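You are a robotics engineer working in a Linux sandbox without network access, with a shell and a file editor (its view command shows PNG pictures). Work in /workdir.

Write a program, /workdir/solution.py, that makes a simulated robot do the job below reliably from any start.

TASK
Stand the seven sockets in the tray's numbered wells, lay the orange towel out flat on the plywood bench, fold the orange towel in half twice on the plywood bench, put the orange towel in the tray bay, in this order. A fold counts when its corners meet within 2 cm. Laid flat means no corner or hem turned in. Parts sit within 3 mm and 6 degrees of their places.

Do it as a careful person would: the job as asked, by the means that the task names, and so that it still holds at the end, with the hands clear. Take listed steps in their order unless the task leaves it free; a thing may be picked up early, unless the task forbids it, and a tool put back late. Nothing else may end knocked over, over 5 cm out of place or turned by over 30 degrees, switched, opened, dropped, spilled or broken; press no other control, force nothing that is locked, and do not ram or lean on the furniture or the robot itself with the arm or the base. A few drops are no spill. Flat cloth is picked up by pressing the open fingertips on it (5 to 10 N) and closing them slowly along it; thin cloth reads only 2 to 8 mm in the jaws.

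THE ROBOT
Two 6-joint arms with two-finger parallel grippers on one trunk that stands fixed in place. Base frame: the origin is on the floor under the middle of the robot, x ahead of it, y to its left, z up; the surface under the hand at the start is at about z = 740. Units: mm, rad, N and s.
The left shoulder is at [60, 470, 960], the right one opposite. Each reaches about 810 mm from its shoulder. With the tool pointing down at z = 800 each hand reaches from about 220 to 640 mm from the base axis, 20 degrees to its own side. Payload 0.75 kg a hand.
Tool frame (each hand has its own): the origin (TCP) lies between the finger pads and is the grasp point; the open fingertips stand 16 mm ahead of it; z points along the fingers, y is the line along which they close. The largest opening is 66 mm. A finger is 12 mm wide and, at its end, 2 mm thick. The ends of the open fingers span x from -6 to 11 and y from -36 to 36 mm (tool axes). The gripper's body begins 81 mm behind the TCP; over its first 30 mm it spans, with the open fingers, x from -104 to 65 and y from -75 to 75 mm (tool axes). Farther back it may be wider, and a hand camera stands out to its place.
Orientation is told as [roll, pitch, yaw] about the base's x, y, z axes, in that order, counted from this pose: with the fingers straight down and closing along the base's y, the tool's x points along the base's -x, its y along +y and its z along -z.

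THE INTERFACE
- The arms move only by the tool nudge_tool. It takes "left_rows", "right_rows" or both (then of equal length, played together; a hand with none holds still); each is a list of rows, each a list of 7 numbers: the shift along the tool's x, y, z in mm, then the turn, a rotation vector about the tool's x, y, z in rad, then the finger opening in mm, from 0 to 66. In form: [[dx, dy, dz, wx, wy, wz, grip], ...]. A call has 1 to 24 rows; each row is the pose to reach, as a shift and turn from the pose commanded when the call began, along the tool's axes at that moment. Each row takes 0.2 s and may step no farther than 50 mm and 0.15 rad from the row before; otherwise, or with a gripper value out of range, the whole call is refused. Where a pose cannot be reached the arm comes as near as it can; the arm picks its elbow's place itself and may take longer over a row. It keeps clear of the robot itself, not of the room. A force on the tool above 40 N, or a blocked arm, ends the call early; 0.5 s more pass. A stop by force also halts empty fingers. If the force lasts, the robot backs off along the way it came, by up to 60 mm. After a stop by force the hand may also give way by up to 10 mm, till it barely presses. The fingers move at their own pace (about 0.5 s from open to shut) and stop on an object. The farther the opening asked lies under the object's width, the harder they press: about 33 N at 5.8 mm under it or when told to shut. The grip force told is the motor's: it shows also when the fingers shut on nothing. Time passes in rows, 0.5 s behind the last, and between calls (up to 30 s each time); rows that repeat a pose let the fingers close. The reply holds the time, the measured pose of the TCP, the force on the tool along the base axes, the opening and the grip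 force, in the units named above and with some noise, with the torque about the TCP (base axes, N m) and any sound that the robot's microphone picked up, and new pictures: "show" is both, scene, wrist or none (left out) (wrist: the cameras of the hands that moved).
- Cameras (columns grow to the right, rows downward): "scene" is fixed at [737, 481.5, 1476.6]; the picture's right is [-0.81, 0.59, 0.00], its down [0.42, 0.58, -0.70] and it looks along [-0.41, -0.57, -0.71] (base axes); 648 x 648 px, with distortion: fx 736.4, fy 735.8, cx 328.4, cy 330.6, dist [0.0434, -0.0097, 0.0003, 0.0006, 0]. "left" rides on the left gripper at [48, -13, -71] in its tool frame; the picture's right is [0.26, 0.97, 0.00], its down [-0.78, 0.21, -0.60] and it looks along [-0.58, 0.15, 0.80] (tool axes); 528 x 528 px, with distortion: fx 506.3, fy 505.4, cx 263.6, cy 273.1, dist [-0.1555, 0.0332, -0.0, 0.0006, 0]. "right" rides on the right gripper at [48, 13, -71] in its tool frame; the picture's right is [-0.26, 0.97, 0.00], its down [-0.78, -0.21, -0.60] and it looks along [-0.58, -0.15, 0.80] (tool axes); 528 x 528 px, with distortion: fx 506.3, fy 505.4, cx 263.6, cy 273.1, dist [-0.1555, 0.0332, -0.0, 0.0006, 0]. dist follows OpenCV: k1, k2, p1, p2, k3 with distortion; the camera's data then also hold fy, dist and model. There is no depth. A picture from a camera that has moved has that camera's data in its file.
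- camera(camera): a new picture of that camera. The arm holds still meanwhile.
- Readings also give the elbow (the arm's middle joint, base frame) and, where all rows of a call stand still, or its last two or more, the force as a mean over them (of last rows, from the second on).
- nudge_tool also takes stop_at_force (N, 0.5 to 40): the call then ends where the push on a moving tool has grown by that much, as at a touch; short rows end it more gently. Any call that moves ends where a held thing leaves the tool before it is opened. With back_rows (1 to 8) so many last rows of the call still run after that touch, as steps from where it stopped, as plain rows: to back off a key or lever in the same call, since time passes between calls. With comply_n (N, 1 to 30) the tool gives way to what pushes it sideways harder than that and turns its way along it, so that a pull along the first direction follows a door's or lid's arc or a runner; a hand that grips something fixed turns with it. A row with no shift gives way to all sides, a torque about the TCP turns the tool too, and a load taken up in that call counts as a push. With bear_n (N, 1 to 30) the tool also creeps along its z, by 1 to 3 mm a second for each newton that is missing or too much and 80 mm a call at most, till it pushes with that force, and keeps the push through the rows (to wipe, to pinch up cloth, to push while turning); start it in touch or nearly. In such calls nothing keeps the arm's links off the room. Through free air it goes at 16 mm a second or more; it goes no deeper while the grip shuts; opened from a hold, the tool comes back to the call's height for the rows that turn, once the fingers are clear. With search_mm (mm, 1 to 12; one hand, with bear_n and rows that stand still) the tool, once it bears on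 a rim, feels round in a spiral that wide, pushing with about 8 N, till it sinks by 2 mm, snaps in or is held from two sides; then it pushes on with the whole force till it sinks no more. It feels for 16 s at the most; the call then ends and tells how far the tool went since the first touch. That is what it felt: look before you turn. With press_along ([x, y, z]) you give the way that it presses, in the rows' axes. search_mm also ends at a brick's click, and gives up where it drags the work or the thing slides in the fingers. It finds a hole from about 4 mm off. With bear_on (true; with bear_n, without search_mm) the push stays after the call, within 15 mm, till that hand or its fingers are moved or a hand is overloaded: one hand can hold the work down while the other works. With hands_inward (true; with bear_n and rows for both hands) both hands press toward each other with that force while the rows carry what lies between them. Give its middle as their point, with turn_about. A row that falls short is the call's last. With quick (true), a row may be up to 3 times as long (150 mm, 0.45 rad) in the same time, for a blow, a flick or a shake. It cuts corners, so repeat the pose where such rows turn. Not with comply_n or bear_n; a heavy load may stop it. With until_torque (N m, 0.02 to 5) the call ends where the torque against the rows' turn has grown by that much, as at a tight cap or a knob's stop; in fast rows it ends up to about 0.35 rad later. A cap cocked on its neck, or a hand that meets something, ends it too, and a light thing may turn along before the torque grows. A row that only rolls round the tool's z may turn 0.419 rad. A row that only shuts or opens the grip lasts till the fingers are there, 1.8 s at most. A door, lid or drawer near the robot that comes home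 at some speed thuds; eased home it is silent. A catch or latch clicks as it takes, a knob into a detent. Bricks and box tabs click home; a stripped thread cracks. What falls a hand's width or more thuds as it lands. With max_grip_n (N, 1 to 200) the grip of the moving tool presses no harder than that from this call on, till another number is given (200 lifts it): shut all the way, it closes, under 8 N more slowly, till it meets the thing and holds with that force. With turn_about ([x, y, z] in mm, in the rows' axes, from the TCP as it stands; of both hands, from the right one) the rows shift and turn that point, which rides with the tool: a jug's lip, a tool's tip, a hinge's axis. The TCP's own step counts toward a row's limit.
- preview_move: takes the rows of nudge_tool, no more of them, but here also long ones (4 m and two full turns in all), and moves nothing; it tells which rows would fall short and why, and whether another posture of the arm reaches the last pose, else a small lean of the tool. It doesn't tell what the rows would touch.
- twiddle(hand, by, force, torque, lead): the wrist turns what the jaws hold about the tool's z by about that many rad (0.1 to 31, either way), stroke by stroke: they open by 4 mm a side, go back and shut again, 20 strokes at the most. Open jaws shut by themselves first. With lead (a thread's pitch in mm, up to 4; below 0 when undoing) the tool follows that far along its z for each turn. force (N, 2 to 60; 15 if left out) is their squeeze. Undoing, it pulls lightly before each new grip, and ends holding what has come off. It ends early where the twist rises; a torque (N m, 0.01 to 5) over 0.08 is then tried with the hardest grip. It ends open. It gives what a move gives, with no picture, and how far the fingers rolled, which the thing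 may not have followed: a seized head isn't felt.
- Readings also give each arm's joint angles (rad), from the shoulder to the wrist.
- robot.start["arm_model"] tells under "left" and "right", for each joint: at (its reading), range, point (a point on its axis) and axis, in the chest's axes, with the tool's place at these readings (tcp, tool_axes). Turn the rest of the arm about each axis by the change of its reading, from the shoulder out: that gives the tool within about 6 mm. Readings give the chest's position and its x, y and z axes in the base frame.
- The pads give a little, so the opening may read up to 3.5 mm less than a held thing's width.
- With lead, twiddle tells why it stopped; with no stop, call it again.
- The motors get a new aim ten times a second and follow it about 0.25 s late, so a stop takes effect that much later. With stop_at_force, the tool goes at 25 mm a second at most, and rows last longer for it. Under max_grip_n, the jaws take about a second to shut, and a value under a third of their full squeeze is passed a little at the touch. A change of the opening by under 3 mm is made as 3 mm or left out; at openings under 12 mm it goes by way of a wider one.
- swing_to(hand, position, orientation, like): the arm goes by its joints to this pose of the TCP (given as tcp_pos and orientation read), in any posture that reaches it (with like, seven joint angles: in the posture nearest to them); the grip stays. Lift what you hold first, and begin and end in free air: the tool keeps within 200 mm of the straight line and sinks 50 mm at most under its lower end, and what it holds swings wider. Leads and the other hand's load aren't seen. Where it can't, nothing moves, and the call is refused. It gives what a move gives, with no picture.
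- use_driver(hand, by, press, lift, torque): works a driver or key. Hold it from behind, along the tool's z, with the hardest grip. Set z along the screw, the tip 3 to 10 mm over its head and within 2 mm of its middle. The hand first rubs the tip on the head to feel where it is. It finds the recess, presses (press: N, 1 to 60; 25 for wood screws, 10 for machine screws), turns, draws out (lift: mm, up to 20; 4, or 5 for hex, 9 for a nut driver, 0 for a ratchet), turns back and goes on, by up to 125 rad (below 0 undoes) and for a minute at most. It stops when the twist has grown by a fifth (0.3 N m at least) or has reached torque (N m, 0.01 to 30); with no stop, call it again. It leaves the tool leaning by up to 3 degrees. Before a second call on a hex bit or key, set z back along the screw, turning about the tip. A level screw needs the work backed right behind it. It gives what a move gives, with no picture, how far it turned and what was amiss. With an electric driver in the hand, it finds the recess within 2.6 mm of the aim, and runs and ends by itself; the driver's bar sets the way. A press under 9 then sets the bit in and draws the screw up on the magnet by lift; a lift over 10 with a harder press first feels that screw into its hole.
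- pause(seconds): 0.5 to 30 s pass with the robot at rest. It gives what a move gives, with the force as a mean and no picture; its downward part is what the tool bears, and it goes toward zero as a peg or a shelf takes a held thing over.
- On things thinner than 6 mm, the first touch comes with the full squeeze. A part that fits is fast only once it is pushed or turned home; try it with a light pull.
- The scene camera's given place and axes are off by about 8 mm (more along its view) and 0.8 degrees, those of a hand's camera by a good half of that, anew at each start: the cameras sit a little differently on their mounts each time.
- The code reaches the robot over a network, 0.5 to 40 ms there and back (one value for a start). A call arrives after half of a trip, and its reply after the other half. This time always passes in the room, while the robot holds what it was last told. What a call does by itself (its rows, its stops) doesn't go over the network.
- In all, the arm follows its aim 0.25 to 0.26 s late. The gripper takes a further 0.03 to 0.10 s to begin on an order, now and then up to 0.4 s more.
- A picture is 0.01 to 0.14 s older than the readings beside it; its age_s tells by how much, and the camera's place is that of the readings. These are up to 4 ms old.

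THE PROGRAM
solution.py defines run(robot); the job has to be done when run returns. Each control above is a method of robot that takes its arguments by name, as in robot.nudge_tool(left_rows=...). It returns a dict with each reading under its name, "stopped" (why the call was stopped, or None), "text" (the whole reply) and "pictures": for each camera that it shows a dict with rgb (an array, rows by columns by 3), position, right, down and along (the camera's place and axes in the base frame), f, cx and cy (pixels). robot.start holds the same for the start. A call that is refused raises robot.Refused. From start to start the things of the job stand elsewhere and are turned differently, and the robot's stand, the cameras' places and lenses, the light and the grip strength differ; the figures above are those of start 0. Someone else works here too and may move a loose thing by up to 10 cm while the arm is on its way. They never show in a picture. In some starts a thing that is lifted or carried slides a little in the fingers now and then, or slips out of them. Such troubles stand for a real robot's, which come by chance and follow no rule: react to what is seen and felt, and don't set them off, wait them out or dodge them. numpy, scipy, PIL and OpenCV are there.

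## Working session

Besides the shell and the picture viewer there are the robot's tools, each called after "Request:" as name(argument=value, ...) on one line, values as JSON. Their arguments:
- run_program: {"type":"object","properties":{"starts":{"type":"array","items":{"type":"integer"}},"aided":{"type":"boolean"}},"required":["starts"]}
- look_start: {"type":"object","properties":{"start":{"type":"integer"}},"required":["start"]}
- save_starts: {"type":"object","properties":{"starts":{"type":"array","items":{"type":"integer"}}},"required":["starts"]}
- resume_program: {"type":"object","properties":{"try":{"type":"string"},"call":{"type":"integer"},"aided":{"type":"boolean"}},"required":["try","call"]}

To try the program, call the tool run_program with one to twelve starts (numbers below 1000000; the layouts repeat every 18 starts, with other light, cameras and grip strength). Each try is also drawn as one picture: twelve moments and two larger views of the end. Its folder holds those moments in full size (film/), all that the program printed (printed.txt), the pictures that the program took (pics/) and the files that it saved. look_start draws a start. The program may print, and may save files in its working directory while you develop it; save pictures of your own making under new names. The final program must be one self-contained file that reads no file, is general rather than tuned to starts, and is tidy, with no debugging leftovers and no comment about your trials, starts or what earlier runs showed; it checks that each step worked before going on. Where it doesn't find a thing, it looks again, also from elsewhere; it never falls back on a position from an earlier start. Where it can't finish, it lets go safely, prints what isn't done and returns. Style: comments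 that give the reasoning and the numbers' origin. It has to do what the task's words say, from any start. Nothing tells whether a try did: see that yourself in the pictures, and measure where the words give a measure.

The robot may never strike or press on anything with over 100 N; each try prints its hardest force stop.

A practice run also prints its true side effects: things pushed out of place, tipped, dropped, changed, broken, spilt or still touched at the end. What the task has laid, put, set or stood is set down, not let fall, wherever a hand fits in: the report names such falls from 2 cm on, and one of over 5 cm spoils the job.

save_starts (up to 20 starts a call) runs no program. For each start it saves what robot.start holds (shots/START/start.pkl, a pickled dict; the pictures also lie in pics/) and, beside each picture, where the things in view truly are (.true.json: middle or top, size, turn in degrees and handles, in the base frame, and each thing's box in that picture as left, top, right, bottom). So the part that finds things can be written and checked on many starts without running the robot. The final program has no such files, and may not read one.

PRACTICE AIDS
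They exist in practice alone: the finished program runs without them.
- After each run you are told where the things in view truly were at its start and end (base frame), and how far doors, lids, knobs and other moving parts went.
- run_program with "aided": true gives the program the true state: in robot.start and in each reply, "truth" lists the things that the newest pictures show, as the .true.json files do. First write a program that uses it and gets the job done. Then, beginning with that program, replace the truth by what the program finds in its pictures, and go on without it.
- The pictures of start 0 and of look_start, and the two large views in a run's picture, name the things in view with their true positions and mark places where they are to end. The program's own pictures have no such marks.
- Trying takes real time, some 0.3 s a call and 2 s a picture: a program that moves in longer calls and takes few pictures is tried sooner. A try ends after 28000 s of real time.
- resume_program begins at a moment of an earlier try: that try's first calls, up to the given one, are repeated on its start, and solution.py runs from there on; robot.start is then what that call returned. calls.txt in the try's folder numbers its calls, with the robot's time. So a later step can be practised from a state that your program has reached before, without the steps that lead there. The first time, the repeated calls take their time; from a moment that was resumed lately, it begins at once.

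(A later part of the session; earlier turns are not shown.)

```bash
cd /workdir; sed -n 1,420p src/f_towel.py
```

```text
# ======================================================================================
# The towel
# ======================================================================================

LONG, SHORT, THICK = 434.0, 290.0, 4.0      # the towel, measured in pictures
DIAGONAL = float(np.hypot(LONG, SHORT))
# Fingertips tend to slide over flat cloth. Set down on either side of a corner, this far from
# its point, they push its hems up instead.
INSET, STRADDLE = 21.0, 64.0
SPAN = 410.0        # between the hands when a long hem is just taut
# Where the left hand lays its corner, from the bench's edge and from the tray's side: this it
# reaches wherever the tray stands, clear of the tray and of the robot's stand.
NEAR, SIDE = 85.0, 44.0
HEM_INSET = 25.0    # from a corner to where a hand takes the hem
LAYER = 6.0         # from one layer of the folded towel to the next
# Openings for taking a hem: a wide one copes with waves, a narrow one leaves a short tail that lands where it should.
WIDE, NARROW = 42.0, 27.0
# The upper layer has the shorter way round the second fold, so the first sets it off to the left by half of that.
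SET_OFF = 10.0
TAIL = 15.0         # how far beyond the fingertips a hem lands
ROUNDS = 24         # a job without mishap takes seven


class Tip:
    """A point of the towel's outline that may be a corner."""

    def __init__(self, point, inward, score):
        self.point, self.inward, self.score = point, inward, score

    @property
    def hold(self):
        return self.point + INSET * self.inward


class Shape:
    """The towel's outline on the bench, as points 1 mm apart, counter-clockwise."""

    def __init__(self, grid, mask, views=()):
        self.views = views
        contour = max(cv2.findContours(mask.astype(np.uint8), cv2.RETR_EXTERNAL, cv2.CHAIN_APPROX_NONE)[0], key=len)
        ring = ndimage.gaussian_filter1d(grid.place(contour[:, 0, ::-1]), 1.2, axis=0, mode="wrap")
        self.area = cv2.contourArea(ring.astype(np.float32), True)
        ring, self.area = ring[::int(np.sign(self.area)) or 1], abs(self.area)
        run = np.r_[0, np.cumsum(np.linalg.norm(np.diff(ring, axis=0), axis=1))]
        steps = np.arange(run[-1])
        self.ring = np.c_[np.interp(steps, run, ring[:, 0]), np.interp(steps, run, ring[:, 1]), np.full(len(steps), BENCH)]
        self.middle = at(grid.place(np.argwhere(mask).mean(0)), BENCH)

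    def straight(self, index, way):
        """The outline leaving a point: a point on it, its direction and how far it runs straight."""
        line = None
        for length in (20, 26, 34, 44, 58, 75, 100):
            points = self.ring[(index + way * np.arange(4, length)) % len(self.ring)]
            mean = points.mean(0)
            along = np.linalg.svd(points - mean, full_matrices=False)[2][0]
            if line and np.abs(np.cross(points - mean, along)[:, 2]).max() > 1.3:
                break
            line = mean, along * np.sign(along @ (points[-1] - points[0])), length
        return line

    def tips(self):
        """The outline's points, scored by how like a corner they are.

        Two hems meet sharply, square or (where the corner is creased) narrower, and run on
        straight; where folds make a point, it is blunt or its sides bend.
        """
        back, ahead = (np.roll(self.ring, k, 0) - self.ring for k in (16, -16))
        bend = np.arctan2(np.cross(ahead, back)[:, 2], (ahead * back).sum(1)) % (2 * np.pi)
        found = []
        for index in np.flatnonzero((bend == ndimage.minimum_filter1d(bend, 25, mode="wrap")) & (bend < 2.3)):
            (p, a, run_a), (q, b, run_b) = self.straight(index, 1), self.straight(index, -1)
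            angle = np.arccos(np.clip(a @ b, -1, 1))
            meet = p + a * np.cross(q - p, b)[2] / (np.cross(a, b)[2] + 1e-9)
            blunt = norm(meet - self.ring[index]) * np.tan(angle / 2)
            square = np.exp(-((angle - np.pi / 2) / (0.22 if angle > np.pi / 2 else 0.75)) ** 2)
            score = square * np.sqrt(min(run_a, 60) * min(run_b, 60)) / 60 / (1 + (blunt / 4) ** 2)
            found.append(Tip(self.ring[index], unit(a + b), max(score, 0.02)))
            found[-1].features = (angle, blunt, run_a, run_b)  #DBG
        return sorted(found, key=lambda tip: -tip.score)

    def box(self):
        """Corners of the smallest rectangle round it: near left, near right, far right, far left."""
        corners = cv2.boxPoints(cv2.minAreaRect(self.ring[:, :2].astype(np.float32)))
        corners = np.c_[corners, np.full(4, BENCH)]
        return corners[np.argsort([(bearing(c - corners.mean(0)) - np.pi / 2) % (2 * np.pi) for c in corners])]

    def corners(self):
        """The outline's points that reach farthest into the corners of its box."""
        box = self.box()
        outward = [unit(unit(c - box[k - 1]) + unit(c - box[(k + 1) % 4])) for k, c in enumerate(box)]
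        return [Tip(self.ring[(self.ring @ out).argmax()], -out, 1.0) for out in outward]

    def fits(self, length, width, short, over, bent=22):
        """True if this is a rectangle with straight sides, none too short or too long by so much.

        short may be a pair, for the long and the short sides.
        """
        corners = np.array([tip.point for tip in self.corners()])
        sides = np.linalg.norm(corners - np.roll(corners, -1, 0), axis=1)
        sides = np.roll(sides, int(sides[0] < sides[1])).reshape(2, 2) - [length, width]
        rim = np.linspace(corners, np.roll(corners, -1, 0), 16).reshape(-1, 1, 3)
        bow = np.linalg.norm(rim - self.ring, axis=2).min(1).max()
        dbg("fits", length, width, sides.ravel(), bow, self.area / length / width) if abs(self.area / length / width - 1) < 0.2 else None  #DBG
        return (sides + short).min() > 0 and sides.max() < over and bow < bent and self.area > 0.96 * length * width

    def is_flat(self):
        """A corner turned in shortens a short hem by 20 mm or more; a long one may just be wavy."""
        return self.fits(LONG, SHORT, (30, 16), 12)

    def flap_over(self, a, b):
        """The point of a flap that lies across the hem from a to b, or None.

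        Where cloth stands out beyond a hem, the hem shows as a dark line if it is uppermost.
        """
        along, across = unit(b - a), np.cross(UP, unit(b - a))
        beyond, line = (self.ring - a) @ across, np.linspace(a, b, 60)
        ring = self.ring[:, :2].astype(np.float32)
        inside = line[[cv2.pointPolygonTest(ring, (float(x), float(y)), True) > 10 for x, y, _ in line]]
        if beyond.max() < 40 or (self.middle - a) @ across > 0 or len(inside) < 8:
            return None
        part, offsets = np.linspace(0, 1, 40)[:, None], np.arange(-14, 15, 1.5)
        stretch = inside[-1] - part * along * min(norm(inside[-1] - inside[0]), 120) + 10 * UP
        lines = np.array([stretch + (p + part * (q - p)) * across for p in offsets for q in offsets])
        seam = max(view.agreement(lines, lines + along, 1.2).max() for view in self.views)
        dbg("seam", float(seam))  #DBG
        return None if seam > 0.62 else self.ring[beyond.argmax()]      # a free hem scores about 0.8, none 0.2


def corner_scores(steps_a, steps_b, arm_length):
    """For each point of a map, how well two hems that leave it along the map's axes lie on edges.

    steps_a and steps_b tell where the picture steps up along the first and the second axis. A hem
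    may run askew by 0.4 rad, and the worse of the two counts.
    """
    run, arms = np.arange(6, arm_length), []
    for axis, steps in enumerate((steps_a, steps_b)):
        sums = []
        for slope in np.arange(-0.4, 0.41, 0.05):
            line = np.zeros((2 * arm_length + 1,) * 2, np.float32)
            line[arm_length + np.rint(slope * run).astype(int), arm_length + run] = 1 / len(run)
            sums.append(cv2.filter2D(np.float32(steps), -1, line.T.copy() if axis else line, borderType=cv2.BORDER_CONSTANT) - 0.3 * slope ** 2)
        arms.append(np.max(sums, 0))
    return np.minimum(*arms)


def stacked_corners(view, tray, near, a, b):
    """The top layer's corner (None if unclear), and the one made by the outermost hems of all layers.

    a and b point along the hems into the cloth. An upper hem shows as a sharp step from its bright
    face down into the shade that it casts, and the top corner is the innermost that has two of them.
    """
    way = np.arange(-30, 110, 0.5)
    points = near + way[:, None, None] * a + way[:, None] * b
    light, seen = view.resample(points, np.log(view.rgb[..., :2] + np.float32(15)).mean(2))
    cloth = np.clip(view.resample(points, view.orange(tray))[0] / 0.6, 0, 1)
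    rims, hems = [], []
    for axis in (0, 1):
        def slope(values, blur):
            return ndimage.gaussian_filter(values, np.roll((blur, 4), axis), order=np.roll((1, 0), axis))
        sharp = slope(light, 2) - slope(light, 7)
        rims.append(0.8 * np.tanh(9 * slope(cloth, 2)) * seen)
        hems.append(np.maximum(sharp / (np.abs(sharp) + 0.01) * cloth * seen, rims[-1]))
    outer, scores = corner_scores(*rims, 110), corner_scores(*hems, 70)
    tops = peaks(scores, 4, max(0.45, 0.8 * min(scores.max(), 0.8)))
    dbg("   stack", [(round(float(scores[k]), 2), *(points[k] - near)[:2].round().astype(int).tolist()) for k in peaks(scores, 4, 0.4)[:5]], float(outer.max()))  #DBG
    return points[max(tops, key=sum)] if tops else None, points[np.unravel_index(outer.argmax(), outer.shape)]


class TowelWork(Cell):
    """Spreads the towel, folds it and lays it in the bay."""

    def __init__(self, robot):
        super().__init__(robot)
        self.let_go_at = []     # where the hands last let go of the towel, and how sure that it was a corner
        self.steps = []         # what was done to spread it since it last hung from one point
        self.hems = np.zeros(2)     # how far from the bench's edge the lower layer's corners were last seen
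        self.shirt = None       # a map of the blue shirt that lies beside the free bench
        self.random = np.random.default_rng(0)

    def spot(self, x, y, z=0.0):
        """A point of the free bench right of the tray: x from the bench's edge, y from the tray's side."""
        return self.tray.place(-250 + x, -TRAY_HALF[1] - y, z)

    def measure(self, point):
        """The inverse of spot."""
        x, y, z = self.tray.local(point)
        return np.array([x + 250, -TRAY_HALF[1] - y, z])

    def in_wells(self):
        return [Socket(size, self.tray.well(size) - WELL_DEPTH * UP) for size in SIZES]

    # ---- finding ----

    def scan(self, near=None):
        """Look down on the towel until its whole outline has been seen."""
        grid = Grid(self.spot(-90, 700), self.spot(560, -330), 1.0)
        points, cover, views = grid.points(BENCH + THICK), np.full(grid.shape, np.inf), []
        blue = self.shirt[1] if self.shirt else np.zeros(grid.shape, bool)
        searches = [self.spot(x, y) for x, y in ((170, 230), (330, 120), (330, 400), (100, 480), (200, -150))]
        target, mask, tried = searches.pop(0) if near is None else near, None, []
        for _ in range(8):
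            arm = self.look_down(target, 450) or self.look_down(target, 330)
            tried.append(target)
            if arm:
                view = self.look(arm)
                orange, seen = view.resample(points, view.orange(self.tray))
                cover = np.where(seen, np.minimum(cover, orange), cover)    # folds hide bench, never the reverse
                r, _, b = cv2.split(cv2.blur(view.resample(points)[0], (5, 5)).astype(float))
                blue = np.where(seen & (orange < 0.3), 0.75 * b > r + 5, blue)
                views.append(view)
            labels, count = ndimage.label(ndimage.binary_closing(np.isfinite(cover) & (cover > 0.3), iterations=3))
            sizes = np.bincount(labels.ravel())[1:]
            if not count or sizes.max() < 2000:
                if not searches:
                    break
                target = searches.pop(0)
                continue
            mask = ndimage.binary_fill_holes(labels == 1 + sizes.argmax())
            unseen = points[ndimage.binary_dilation(mask, iterations=3) & ~mask & np.isinf(cover)]
            if len(unseen) < 12:
                break
            # Aim a little beyond the unseen stretch that lies farthest from all aims so far.
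            edge = unseen[np.min([np.linalg.norm(unseen - aim, axis=1) for aim in tried], 0).argmax()]
            target = unseen[np.linalg.norm(unseen - edge, axis=1) < 250].mean(0)
        if mask is None:
            raise Stuck("the towel is not to be seen")
        self.shirt = grid, ndimage.binary_opening(blue, iterations=3)
        shape = Shape(grid, mask, views)
        dbg_scan(self, grid, mask, shape)  #DBG
        return shape

    # ---- handling ----

    def free_for(self, pose, opening):
        """True if a hand in this pose touches nothing but the towel: the shirt would come along."""
        grid, blue = self.shirt
        near = pose[0] + np.array([(x, y, TIP) for x in (-18, 0, 18) for y in np.linspace(-1, 1, 7) * (opening / 2 + 14)]) @ pose[1].T
        return not grid.read(blue, near).any() and self.clearance((pose[0] + 3 * UP, pose[1]), opening, self.in_wells()) > 3

    def pinch_pose(self, arm, point, along, goal=None, turned=0.0, opening=STRADDLE):
        """The best pose for a pinch whose ridge runs about along this direction, or None.

        The wrist must be left room to turn the cloth by an angle on its way to goal.
        """
        best, out = (np.inf, None), arm.outward(point)
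        swing = 0.0 if goal is None else turned - wrap(arm.outward(goal) - out)
        for off in (0, -0.25, 0.25, -0.5, 0.5) if self.measure(point)[0] > 6 else ():
            towards = out + wrap(bearing(along) + off - out, np.pi)
            for yaw in (towards, towards + np.pi):
                spin = max(abs(wrap(yaw - out)), abs(wrap(yaw - out) + swing))
                pose = arm.holding_pose(point + THICK * UP, yaw, towards, most=0.7) if spin < 2.75 else None
                if pose and self.free_for(pose, opening):
                    cost = 2 * abs(off) + 0.2 * spin + norm(lean_and_yaw(pose[1])[0])
                    best = min(best, (cost, pose), key=lambda option: option[0])
        return best[1]

    def touch(self, arm, pose, opening, force):
        """Bring the fingertips just over the cloth. Returns the options that press them down on it."""
        self.park(*[other for other in self.arms if other is not arm and other.grip > 0])
        self.travel(arm, (pose[0] + 45 * UP, pose[1]), grip=opening)
        miss = self.creep(arm, (pose[0] + 3 * UP, pose[1]), -UP, (20, 8, 0))
        dbg("touch miss", miss)  #DBG
        return dict(bear_n=force, press_along=[float(k) for k in arm.command[1].T @ -UP])

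    def pinch(self, arm, pose, opening=STRADDLE, force=5.0, follow=np.zeros(3)):
        """Press the fingertips on the cloth and close them slowly. True if cloth is in the jaws.

        The hand moves by follow for each millimetre that a finger closes.
        """
        press = self.touch(arm, pose, opening, force)
        if force > 5:
            self.set_grip(arm, opening, 6, **press)
            dbg('pressed', arm.tip, 'outer z', arm.tip[2] - BENCH - arm.gap / 2 * abs(arm.pose[1][2, 1]), arm.force)  #DBG
        for _ in range(3):      # cloth that slides off a pad is taken for a loss, and halts the fingers
            grips = np.r_[[arm.gap] * 5, np.linspace(arm.gap - 4, 0, 12), 0, 0]
            (pos, axes), closed = arm.goal, (arm.gap - np.maximum(grips, 8)).clip(0) / 2
            if not self.play({arm: [(pos + k * follow, axes) for k in closed]}, {arm: grips}, **press):
                break
        dbg("pinch", arm.name, "tip", arm.tip, "lean", norm(lean_and_yaw(pose[1])[0]), "force", arm.force, "GAP", arm.gap)  #DBG
        return arm.gap > 1.0

    def rolled_pose(self, arm, tip, way, roll, opening, most=0.76, yaw=None):
        """The pose that closes along way, with the finger on that side raised by roll; or None.

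        To reach out, it leans only about the closing line, which leaves the roll as it is.
        It has room to follow that finger while it closes.
        """
        out = arm.outward(tip)
        towards = out + wrap(bearing(way) + np.pi / 2 - out, np.pi)
        yaw = towards if yaw is None else yaw + wrap(towards - yaw, np.pi)
        for pitch in np.arange(0, most, 0.03):
            axes = turn(roll * np.cross(way, UP)) @ tool_axes(yaw, pitch, towards)
            pos = tip - TIP * axes[:, 2] + 5.4 * abs(axes[2, 0]) * UP
            if all(arm.reaches(pos + k * opening * way - 6 * k * UP, axes) for k in (0, 0.6)) and self.free_for((pos, axes), opening):
                return pos, axes
        return None

    def end_pose(self, arm, end, way, opening, drop, most=0.76):
        """The pose with one fingertip on the cloth and the other, lower by drop, 8 mm before its end.

        way points into the cloth. None if out of reach.
        """
        poses = (self.rolled_pose(arm, end - 8 * way + opening / 2 * (np.cos(roll) * way + np.sin(roll) * UP), way, roll, opening, most)
                 for roll in drop / opening - np.array([0, 0.04, 0.08]))
        return next((pose for pose in poses if pose), None)

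    def pinch_end(self, arm, pose, way, opening, force=10.0):
        """Push the end of the cloth up against the finger that stays on it. True if cloth is in the jaws."""
        return self.pinch(arm, pose, opening, force, pose[1][:, 1] * np.sign(pose[1][:, 1] @ way) * [1, 1, -1])

    def sweep(self, routes, speed=150.0, **options):
        """Lead the fingertips through lists of (point, yaw), the arms in step, at this many mm/s."""
        routes = {arm: [(arm.goal[0] + TIP * arm.goal[1][:, 2], lean_and_yaw(arm.goal[1])[1])] + list(route)
                  for arm, route in routes.items()}
        paths = {arm: [] for arm in routes}
        for leg in range(len(next(iter(routes.values()))) - 1):
            count = max(int(np.ceil(norm(route[leg + 1][0] - route[leg][0]) / (0.2 * speed) + 1e-6)) for route in routes.values())
            for arm, route in routes.items():
                (a, _), (b, _) = route[leg:leg + 2]
                yaw_a, yaw_b = (arm.outward(p) + wrap(yaw - arm.outward(p)) for p, yaw in route[leg:leg + 2])
                for k in np.arange(1, count + 1) / count:
                    paths[arm].append(self.carrying_pose(arm, a + k * (b - a), yaw_a + k * (yaw_b - yaw_a)))
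        return self.play({arm: path + path[-1:] for arm, path in paths.items()}, **options)

    @staticmethod
    def carrying_pose(arm, tip, yaw):
        """The most upright pose for the fingertips at a point, or as near to it as they come."""
        out, distance = arm.outward(tip), norm((tip - arm.shoulder)[:2])
        towards = out + np.pi * (distance < 300 and tip[2] < BENCH + 200)
        for shift in range(0, 400, 5):      # 450 mm from the shoulder, every height is in reach
            pose = arm.holding_pose(tip + shift * np.sign(450 - distance) * heading(out), yaw, towards, most=1.7, slack=10)
            if pose:
                return pose
        raise Stuck(f"the {arm.name} hand does not reach {tip.round()}")

    def release(self, *arms, opening=30.0):
        """Open the fingers and raise the hands."""
        self.play({arm: [arm.goal] * 4 for arm in arms}, {arm: np.linspace(8, opening, 4) for arm in arms})
        self.lift_off(*arms)

    def lift_off(self, *arms):
        self.play({arm: arm.glide(arm.goal, (arm.goal[0] + 70 * UP, arm.goal[1]), 20) for arm in arms})

    def give_up_hold(self):
        """After a miss or a slip: lay what still hangs in a hand on the free bench, and let go.

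        It is lifted clear first, since cloth that hangs over the bench's edge would pull the rest down.
        """
        for arm in self.arms[::-1] * 3:     # a way that was cut short is taken again
            if arm.grip == 0 and arm.gap > 1.0 and arm.tip[2] > BENCH + 70:
                self.set_grip(self.other(arm), OPEN, 3)
                self.park(self.other(arm))
                here, middle, end = arm.tip, self.spot(230, 200, 470), self.spot(90, 90, 35)
                spin = np.clip(wrap(lean_and_yaw(arm.goal[1])[1] - arm.outward(here)), -2, 2)
                self.sweep({arm: [(place, arm.outward(place) + spin) for place in (at((2 * here + middle) / 3, middle[2]), middle, end)]})
        for arm in self.arms:
            if arm.grip < OPEN:
                self.release(arm)

    def trail_pose(self, tip):
        """The right hand's pinch for trail (or None), the line's two ends and the turn on the way."""
        start, end = self.spot(392, 412), self.spot(55, 15)
        turned = wrap(bearing(start - end) - bearing(tip.inward))
        return self.pinch_pose(self.right, tip.hold, tip.inward, end, turned), start, end, turned

    def trail(self, tip):
        """Hang the towel from a tip and lay it out in a line that ends where the left hand reaches.

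        What hangs lowest, and so trails last, is always a corner.
        """
        arm, (pose, start, end, turned) = self.right, self.trail_pose(tip)
        self.steps = []
        if not self.pinch(arm, pose):
            return self.give_up_hold()
        yaw = lean_and_yaw(pose[1])[1]
        route = [(at(tip.hold, BENCH + 160), yaw), ((tip.hold + start) / 2 + 400 * UP, yaw + turned / 2), (start + 540 * UP, yaw + turned / 2)]
        route += [(start + k * (end - start) + z * UP, yaw + turned * (1 + k) / 2) for k, z in ((0, 490), (0.25, 400), (0.7, 170), (1, 10))]
        if self.sweep({arm: route}):
            return self.give_up_hold()
        self.let_go_at = [(arm.tip, tip.score)]
        self.release(arm)

    def abreast(self, yaws, *stages, side=SIDE):
        """Lead both hands through stages of (x, height, distance between them). True if a hold is lost."""
        routes = {arm: [(self.spot(x, side + span * (arm is self.right), z), yaws[arm]) for x, z, span in stages] for arm in self.arms}
        return self.sweep(routes) or min(arm.gap for arm in self.arms) < 1.0

    def lift_by_two(self, poses):
        """Pinch with both hands and raise them a little. True if both hold the towel."""
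        return (all(self.pinch(arm, poses[arm]) for arm in self.arms)
                and not self.sweep({arm: [(at(arm.tip, BENCH + 90), lean_and_yaw(arm.goal[1])[1])] for arm in self.arms})
                and min(arm.gap for arm in self.arms) > 1.0)

    def shake_out(self, tips, poses, yaws):
        """Lift the towel by two tips, draw it taut between them and lay it down towards the robot."""
        left, right = self.arms
        if not self.lift_by_two(poses) or self.abreast(yaws, (200, 350, norm(left.tip - right.tip) - 15)):
            return self.give_up_hold()
        diagonal = norm(tips[0].point - tips[1].point) > LONG + 20
        span, near, side = (DIAGONAL - 2 * INSET, 52, 24) if diagonal else (SPAN, NEAR, SIDE)      # short of the shirt
        self.steps.append("diagonal" if diagonal else "hem")
        # Touching down as far ahead as the left hand reaches leaves a way to drag the free hem straight.
        far = next(x for x in range(390, 150, -5)
                   if left.holding_pose(self.spot(x, side, 260), yaws[left], left.outward(self.spot(x, side)), most=1.7, slack=10))
        stages = (far, 320), (far, 270), (far - 25, 215), (near + 40, 45), (near, 10)
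        if self.abreast(yaws, *[(x, z, span) for x, z in stages], side=side):
            return self.give_up_hold()
        self.let_go_at = [(arm.tip, 1.0 if diagonal else tip.score) for arm, tip in zip(self.arms, tips)]
        self.release(left, right)

    def hem_poses(self, shape, opening=WIDE):
        """Each hand's pinch of the near hem, close to its corner; None if out of reach."""
        a, b = (tip.point for tip in shape.corners()[:2])
        poses = {}
        for arm, point in ((self.left, a + HEM_INSET * unit(b - a)), (self.right, b + HEM_INSET * unit(a - b))):
            point = shape.ring[np.linalg.norm(shape.ring - point, axis=1).argmin()]
            poses[arm] = self.measure(point)[0] > 10 and self.end_pose(arm, point, np.cross(UP, unit(b - a)), opening, 4.0)
        return poses if all(poses.values()) else None

    def take_hem(self, shape, opening):
```

```bash
cd /workdir; sed -n 420,770p src/f_towel.py
```

```text
    def take_hem(self, shape, opening):
        """Pinch the near hem by its ends. Returns these, or None."""
        a, b = (tip.point for tip in shape.corners()[:2])
        poses = self.hem_poses(shape, opening)
        return (a, b) if poses and all(self.pinch_end(arm, poses[arm], np.cross(UP, unit(b - a)), opening) for arm in self.arms) else None

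    def hang_over_edge(self, ends, side):
        """Lift the towel by the hem that the hands hold and lower its free hem behind the bench's edge.

        Drawn over that edge, a hem cannot tuck under. Returns the hands' yaws and distance, or None.
        """
        if ends is None:
            return None
        a, b = ends
        yaws = {arm: lean_and_yaw(arm.goal[1])[1] + self.tray.yaw - np.pi / 2 - bearing(b - a) for arm in self.arms}
        span = min(LONG, norm(a - b) + 28) - 2 * HEM_INSET + 14     # the soft arms yield 14 mm to keep the hem taut
        for stages in (((60, 150), (-25, 315)), ((-25, 215),)):
            if self.abreast(yaws, *[(x, z, span) for x, z in stages], side=side):
                return None
            self.wait(0.7)      # lets the swing die down
        return yaws, span

    # ---- spreading ----

    def pair_poses(self, a, b):
        """Each hand's pinch of two tips and its yaw for laying them down; None if out of reach."""
        line, poses, yaws = bearing(b.point - a.point), {}, {}
        for arm, tip, inward in ((self.left, a, line), (self.right, b, line + np.pi)):
            # With the line between the hands along the bench's edge, the cloth leaves each hand half forward.
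            turned = wrap(-np.pi / 2 - line) + wrap(inward + arm.side * np.pi / 4 - bearing(tip.inward))
            poses[arm] = self.pinch_pose(arm, tip.hold, tip.inward, self.spot(NEAR, 230 - 195 * arm.side), turned)
            if poses[arm] is None:
                return None
            yaws[arm] = lean_and_yaw(poses[arm][1])[1] + turned
        return poses, yaws

    def best_pair(self, tips):
        """The two tips that promise most, with their pinches; None if no pair is worth a try."""
        options = []
        for a in tips:
            for b in tips:
                span = norm(a.point - b.point)
                if span > SHORT + 10 and (a.point - b.point)[1] > 0.3 * span:
                    # A long hem is the aim. Only opposite corners lie farther apart; laid down
                    # from those, the towel shows all four.
                    if span < LONG + 20:
                        options.append((np.interp(span, (SHORT + 10, LONG - 30), (0.4, 1)) * a.score * b.score, a, b))
                    elif "diagonal" not in self.steps:
                        options.append((0.1 + 0.02 * (a.score + b.score) + 1e-4 * span, a, b))
        for worth, a, b in sorted(options, key=lambda option: -option[0]):
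            plan = worth > 0.06 and self.pair_poses(a, b)
            if plan:
                dbg("PAIR", worth, a.point, b.point)  #DBG
                return ((a, b), *plan)
        return None

    def spread(self, shape):
        """Take the towel a step nearer to lying flat."""
        tips, (a, b, _, _) = shape.tips(), (tip.point for tip in shape.corners())
        if shape.area > 0.68 * LONG * SHORT and (a - b) @ heading(self.tray.yaw + np.pi / 2) > max(330, 0.9 * norm(a - b)):
            if not self.hem_poses(shape) and self.steps.count("drag") < 2 and self.drag(shape, self.spot(45, 30)):
                return self.steps.append("drag")
            if self.hem_poses(shape) and self.steps.count("turn") < 4:
                self.steps.append("turn")
                return self.turn_over(self.take_hem(shape, WIDE))
        if "hem" not in self.steps and self.steps.count("pair") < 4:
            for point, score in self.let_go_at:     # a corner stays creased from the pinch
                for tip in sorted(tips, key=lambda tip: norm(tip.hold - point))[:1]:
                    tip.score = max(tip.score, 0.9 * score) if norm(tip.hold - point) < 30 else tip.score
            pair = self.best_pair(tips)
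            if pair:
                flap = shape.flap_over(*(tip.point for tip in pair[0])) if self.steps[-1:] == ["diagonal"] else None
                if flap is not None and self.peel(min(tips, key=lambda tip: norm(tip.point - flap)), pair[0][0]):
                    return None
                self.steps.append("pair")
                return self.shake_out(*pair)
        # What stays rolled up along a diagonal is hung from one of its sides.
        ends = [point for point, _ in self.let_go_at] if self.steps[-1:] == ["diagonal"] else []
        tips = [tip for tip in tips if self.trail_pose(tip)[0]]
        if not tips:
            return self.upset(shape)
        # Chance has a say, so that a pinch that fails is not tried for ever.
        return self.trail(max(tips, key=lambda tip: (0.15 + tip.score) * norm(tip.point - shape.middle) * self.random.uniform(0.6, 1)
                              * (0.3 if any(norm(tip.hold - end) < 40 for end in ends) else 1)))

    def peel(self, flap, corner):
        """Turn a flap back off the hem that starts at corner; lifted, the hem would carry it like a washing line.

        False if the flap is out of reach.
        """
        arm, goal = self.right, self.spot(12, self.measure(corner.point)[1] + 0.85 * norm(flap.point - corner.point), 25)
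        turned = 0.6 * wrap(bearing(goal - corner.point) - bearing(flap.point - corner.point))
        pose = self.pinch_pose(arm, flap.hold, flap.inward, goal, turned)
        if pose is None:
            return False
        self.steps.append("peel")
        if self.pinch(arm, pose):
            yaw, way = lean_and_yaw(pose[1])[1], goal - flap.hold
            self.sweep({arm: [(flap.hold + k * way + z * UP, yaw + k * turned) for k, z in ((0.1, 70), (0.4, 130), (0.8, 80), (1, 0))]})
        self.give_up_hold()
        return True

    def turn_over(self, ends):
        """Comb out a towel that is held by a long hem: hang it up and lay it down forwards."""
        left, side, hold = self.left, SIDE - 4, self.hang_over_edge(ends, SIDE - 4)
        if hold is None:
            return self.give_up_hold()
        yaws, span = hold
        # The left hand lets go as low as it can while the free hem comes up on the bench.
        ends = [(300, 20), (300, 40)] + [(x, 65) for x in range(300, 100, -10)]
        poses = (left.holding_pose(self.spot(x, side, z), yaws[left], left.outward(self.spot(x, side)), most=1.7, slack=10) for x, z in ends)
        x, z = next(end for end, pose in zip(ends, poses) if pose and self.clearance(pose, 30.0, self.in_wells()) > 3)
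        arc = [((215 + k * k * (x - 215)) * np.sin(k * np.pi / 2), z + (215 - z) * np.cos(k * np.pi / 2), span) for k in np.arange(1, 7) / 6]
        dbg('turn end', x, z)  #DBG
        if self.abreast(yaws, *arc, side=side):
            return self.give_up_hold()
        self.let_go_at = []
        self.release(*self.arms, opening=40.0)

    def drag(self, shape, place):
        """Draw the nearly flat towel along by its leading hem, until its near left corner is at place."""
        corner = shape.corners()[0].point
        way, inward = place - corner, np.cross(UP, np.roll(shape.ring, -15, 0) - np.roll(shape.ring, 15, 0))
        leading = [(point, unit(normal)) for point, normal in zip(shape.ring[::12], inward[::12])
                   if unit(normal) @ unit(way) < -0.6 and self.measure(point)[0] > 10]
        # Pulled in line with that corner, the towel does not swivel about it.
        for point, normal in sorted(leading, key=lambda hold: abs(np.cross(hold[0] - corner, way)[2])):
            for arm in self.arms:
                pose = self.end_pose(arm, point, normal, WIDE, 4.0)
                goal = point + 30 * normal + way + 15 * unit(way)
                if pose and self.rolled_pose(arm, goal + 15 * UP, normal, 0.0, 50.0):
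                    if self.pinch_end(arm, pose, normal, WIDE):
                        yaw = lean_and_yaw(pose[1])[1]
                        self.sweep({arm: [(at(arm.tip, BENCH + 30), yaw), (goal + 30 * UP, yaw), (goal + 15 * UP, yaw)]}, 100)
                    self.give_up_hold()
                    tell(self, 'dragged')  #DBG
                    return True
        return False

    def upset(self, shape):
        """Lift the towel by its top layer alone, so that any folds fall open, and lay it on the free bench."""
        inward = [unit(shape.middle - point) for point in shape.ring[::40]]
        places = [(shape.middle, heading(k * np.pi / 4)) for k in range(4)]
        places += [(point + 45 * way, way) for point, way in zip(shape.ring[::40], inward)]
        self.random.shuffle(places)
        self.steps, self.let_go_at = [], []
        for point, along in places:
            for arm in self.arms[::-1]:
                # The layers' height is not known: the fingers feel their way down from above them.
                pose = self.pinch_pose(arm, at(point, BENCH + 30), along, opening=44.0)
                if pose and self.clearance((pose[0] - 18 * UP, pose[1]), 44.0, self.in_wells()) > 3:
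                    if self.pinch(arm, pose, 44.0, 7.0):
                        self.sweep({arm: [(at(point, BENCH + 200), lean_and_yaw(pose[1])[1])]})
                    return self.give_up_hold()
        raise Stuck("the towel lies out of reach")

    # ---- folding ----

    def look_at_stack(self, near, a, b, layers):
        """stacked_corners, from a close picture."""
        near = at(near, self.tray.ground(near + 40 * (a + b)) + layers * LAYER)
        arm = self.look_down(near + 25 * (a + b), 240) or self.look_down(near + 25 * (a + b), 330)
        return stacked_corners(self.look(arm), self.tray, near, a, b) if arm else (None, near)

    def strip_corners(self, shape):
        """The left and right corner of the once folded towel's lower layer, and those of its upper one.

        They are measured like spot. Where the upper layer hides a lower hem, that lies where it was
        last seen; where it hides one end, that is a towel's length from the other.
        """
        ahead, leftward = heading(self.tray.yaw), heading(self.tray.yaw + np.pi / 2)
        stacks = [self.look_at_stack(tip.point, ahead, -arm.side * leftward, 2) for arm, tip in zip(self.arms, shape.corners())]
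        if any(top is None for top, _ in stacks):
            return None
        upper, lower = (np.array([self.measure(stack[k])[:2] for stack in stacks]) for k in (0, 1))
        shows = (upper - lower) * [[1, 1], [1, -1]] > 2.5
        self.hems = lower[:, 0] = np.where(shows[:, 0], lower[:, 0], np.maximum(self.hems, lower[:, 0]))
        for k, sign in ((0, 1), (1, -1)):
            if not shows[k, 1]:
                lower[k, 1] = sign * max(sign * lower[k, 1], sign * lower[1 - k, 1] - LONG + 1)
        return lower, upper

    def laying_axes(self, arm, point, way):
        """How to hold an end that is to fall along way: with the finger on that side as high as reach allows."""
        poses = (self.rolled_pose(arm, point, way, roll, 8.0, yaw=lean_and_yaw(arm.goal[1])[1]) for roll in np.arange(0.12, -0.4, -0.06))
        return next((pose[1] for pose in poses if pose), arm.goal[1])

    def steer(self, tips, axes):
        """Bring fingertips to points, allowing for the lag that their last move left.

        The hands lean out from the given axes as far as reach demands. What two hands lag towards
        each other is the pull of the hem, and is left alone.
        """
        lags = {arm: arm.goal[0] - arm.pose[0] for arm in tips}
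        sideways, paths = np.mean([lag[1] for lag in lags.values()]), {}
        for arm, lag in lags.items():
            tip, outwards = tips[arm] + [lag[0], sideways, lag[2]], np.cross(heading(arm.outward(tips[arm])), UP)
            leant = [turn(lean * outwards) @ arm.goal[1] @ arm.pose[1].T @ axes[arm] for lean in np.arange(0, 0.6, 0.02)]
            turned = next((a for a in leant if arm.reaches(tip - TIP * a[:, 2], a, 8)), leant[0])
            paths[arm] = arm.glide(arm.goal, (tip - TIP * turned[:, 2], turned), 16)
        return self.play({arm: path + path[-1:] for arm, path in paths.items()})

    def let_fall(self, arms, way, opening):
        """Open the fingers; the one behind stays where it is, and the held end falls along way."""
        grips = np.r_[np.linspace(16, opening, 6), [opening] * 3]
        paths = {arm: [(arm.goal[0] + (grip - arm.gap) / 2 * way, arm.goal[1]) for grip in grips] for arm in arms}
        self.play(paths, {arm: grips for arm in arms})
        self.lift_off(*arms)

    def lay_hem(self, goals, stages):
        """Draw the held hem towards the robot until the fingertips are at goals (measured like spot), and let it fall.

        stages tell how far before its goal and how high a hand passes. It never sinks faster than it
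        draws back, or slack would gather and push the hem out when it is let go.
        """
        ahead = heading(self.tray.yaw)
        axes = {arm: self.laying_axes(arm, self.spot(*goal, 12), -ahead) for arm, goal in goals.items()}
        for before, height in stages:
            if self.steer({arm: self.spot(x + before, y, height) for arm, (x, y) in goals.items()}, axes):
                return self.give_up_hold()
        rec(self, 'hem over', goals={arm.name: goal for arm, goal in goals.items()})  #DBG
        self.let_fall(list(goals), -ahead, NARROW + 8)
        rec(self, 'hem laid')  #DBG

    def fold_across(self, ends):
        """Fold a towel that is held by a long hem across, but stop short, so that both hems show.

        The left hand does not reach the far hem of the flat towel. So the towel is hung from its near
        hem and laid down forwards, and the held half is drawn back over the other.
        """
        hold = self.hang_over_edge(ends, SIDE + 8)
        # 280 mm from the bench's edge, the hands have drawn all of the towel up on it.
        for stages in (((65, 200), (190, 175), (245, 135)), ((205, 105), (170, 72))):
            if hold is None or self.abreast(hold[0], *[(x, z, hold[1]) for x, z in stages], side=SIDE + 8):
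                return self.give_up_hold()
            self.wait(0.5)
        rec(self, 'f1 drawn')  #DBG
        self.hems = np.array([52.0, 52.0])
        self.lay_hem({arm: (107 - 5 * arm.side, self.measure(arm.tip)[1] - P['set1']) for arm in self.arms}, ((34, 40), (14, 25), (0, 20)))

    def take_upper_hem(self, upper, arms):
        """Pinch the upper layer's hem alone, by its ends. Returns these, or None."""
        a, b = (self.spot(*corner, LAYER) for corner in upper)
        way = np.cross(UP, unit(b - a))
        for arm in arms:
            points = [(a if arm is self.left else b) + arm.side * inset * unit(b - a) + 3 * UP for inset in (HEM_INSET, 18, 12)]
            pose = next(filter(None, (self.end_pose(arm, point, way, NARROW, P['how'][0]) for point in points)), None)
            if pose is None or not self.pinch_end(arm, pose, way, NARROW, P['how'][1]):
                rec(self, 'al missed', arm=arm.name)  #DBG
                return None
        rec(self, 'al pinched')  #DBG
        return a, b

    def lay_anew(self, upper, wanted, arms):
        """Lift the upper layer off the lower, which it would drag along, and lay its corners where they are wanted."""
        if self.take_upper_hem(upper, arms) is None:
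            return self.give_up_hold()
        goals, lifted = {}, {}
        for arm, corner, place in zip(self.arms, upper, wanted):
            if arm in arms:
                x, y, _ = self.measure(arm.tip)
                goals[arm], lifted[arm] = (place[0] + TAIL, y + place[1] - corner[1]), self.spot(x + 12, y, 42)
        if self.steer(lifted, {arm: arm.pose[1] for arm in arms}):
            return self.give_up_hold()
        # One hand alone stays low, or it would pull the other corner in.
        self.lay_hem(goals, ((95, 85), (60, 52), (32, 32), (12, 23), (0, 20))[P['first'] if len(arms) > 1 else 2:])

    def fold_along(self, shape, lower, upper):
        """Lay the right end of the folded strip on its left end.

        It is carried low: hanging high from one point, its sides would curl into a tube.
        """
        arm, (left, right), far = self.right, (self.spot(*corner) for corner in (lower + upper) / 2), shape.corners()[2].point
        way = unit(left - right)
        across, stagger = np.cross(way, UP), abs(lower[1, 1] - upper[1, 1])
        end = right + P['hold'] * across - stagger / 2 * way
        end = shape.ring[np.linalg.norm(shape.ring - end, axis=1).argmin()]
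        opening = max(38.0, stagger + 26)       # the finger that stays must be on both layers
        pose = self.end_pose(arm, end, way, opening, 8.0, 0.31)
        if pose is None or not self.pinch_end(arm, pose, way, opening) or arm.gap < 3.4:     # one layer reads 2.7
            rec(self, 'f2 missed')  #DBG
            return self.give_up_hold()
        rec(self, 'f2 pinched', opening=opening, end=self.measure(end))  #DBG
        hold, yaw = at(arm.tip, BENCH), lean_and_yaw(pose[1])[1]
        goal = left + ((hold - right) @ across - 3) * across - ((hold - right) @ way + P['lead']) * way
        route = [(hold + 25 * way + 55 * UP, yaw), (hold + 55 * way + 70 * UP, yaw), (goal - 90 * way + 70 * UP, yaw)]
        axes = {arm: self.rolled_pose(arm, goal + 22 * UP, way, P['roll'], 8.0, yaw=yaw)}
        axes = {arm: axes[arm][1] if axes[arm] else self.laying_axes(arm, goal + 22 * UP, way)}
        if self.sweep({arm: route}) or any(self.steer({arm: goal - k * way + z * UP}, axes) for k, z in ((50, 52), (22, 38), (0, P['z2']))):
            return self.give_up_hold()
        rec(self, 'f2 over', goal=self.measure(goal))  #DBG
        self.let_fall([arm], way, opening + 8)
        rec(self, 'f2 laid')  #DBG

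    def stow(self, shape):
        """Carry the folded towel into the bay by its open end, which keeps the layers together.

        Where the left hand does not reach that end, the right one takes it and turns it about.
        """
        a, b, c, d = (tip.point for tip in shape.corners())
        way, opening = unit(b + c - a - d), 54.0
        goals = {arm: self.tray.place(BAY_X, 60 * arm.side, TRAY_FLOOR) for arm in self.arms}
        plans = ((arm, part, self.end_pose(arm, a + part * (d - a), way, opening, 16.0, 0.31)) for part in (0.45, 0.4, 0.35, 0.3) for arm in self.arms
                 if arm.holding_pose(goals[arm], 0, arm.outward(goals[arm]), most=0.5))
        arm, part, pose = next((plan for plan in plans if plan[2]), (None,) * 3)
        if pose is None:
            return self.upset(shape)
        if not self.pinch_end(arm, pose, way, opening) or arm.gap < 8:
            rec(self, 'st missed')  #DBG
            return self.give_up_hold()
        rec(self, 'st pinched', part=part)  #DBG
        goal = goals[arm] + arm.side * (part - 0.5) * (SHORT / 2) * heading(self.tray.yaw)
        hold, yaw, trailing = at(arm.tip, BENCH), lean_and_yaw(pose[1])[1], heading(self.tray.yaw - arm.side * np.pi / 2)
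        route = [(hold + 30 * way + 90 * UP, yaw), (hold + 60 * way + 265 * UP, yaw)]
        yaw += bearing(trailing) - bearing(way)
        route += [(goal + 152 * trailing + 255 * UP, yaw)]
        # The fold touches down near the bay's end, and the hand comes down on an arc round it.
        arc = [(goal + k * trailing + z * UP, yaw) for k, z in ((152, 186), (130, 160), (85, 135), (45, 90), (18, 50))]
        if self.sweep({arm: route}) or self.sweep({arm: arc}, 100):
            return self.give_up_hold()
        self.steer({arm: goal + 30 * UP}, {arm: self.laying_axes(arm, goal + 22 * UP, -trailing)})
        rec(self, 'st over')  #DBG
        self.let_fall([arm], -trailing, opening)
        rec(self, 'st laid')  #DBG

    def handle_towel(self):
        """Spread, fold and stow the towel, going by its outline after each step.

        A step that missed is tried again; one that spoilt the folds sends the work back to spreading.
        """
        steps = (self.spread, self.fold_across, self.fold_along, self.stow)
        stage, repeats = 0, 0
        for _ in range(ROUNDS):
            shape = self.scan((self.spot(170, 230), self.spot(120, 240), self.spot(120, 140), self.tray.pos)[stage])
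            in_bay = (np.abs(self.tray.local(shape.ring) - [BAY_X, 0, 0])[:, :2] < BAY_HALF + 12).all()     # its top is seen a little too large
            packet = shape.fits(LONG / 2, SHORT / 2, *((45, 30) if in_bay else (25, 30)), 32)
            flat = shape.is_flat() and self.hem_poses(shape)
            shown = (True, flat, shape.fits(LONG, SHORT / 2, 22, 22, 28), packet, packet and in_bay)
            before, stage = stage, max(k for k in (0, 1, stage, stage + 1) if shown[k])
            repeats = repeats + 1 if stage == before > 0 else 0
            self.steps, self.let_go_at = ([], []) if stage else (self.steps, self.let_go_at)
            dbg("STAGE", before, stage, repeats, self.steps)  #DBG
            closeups(self, shape, before, stage)  #DBG
            if stage == len(steps):
                return shape
            if (stage < before and shape.area < 0.6 * LONG * SHORT) or repeats > 2:
                stage = 0
                self.upset(shape)
            else:
                steps[stage](shape)
        raise Stuck("the towel is not " + ("laid flat", "folded", "folded twice", "in the bay")[stage])
```

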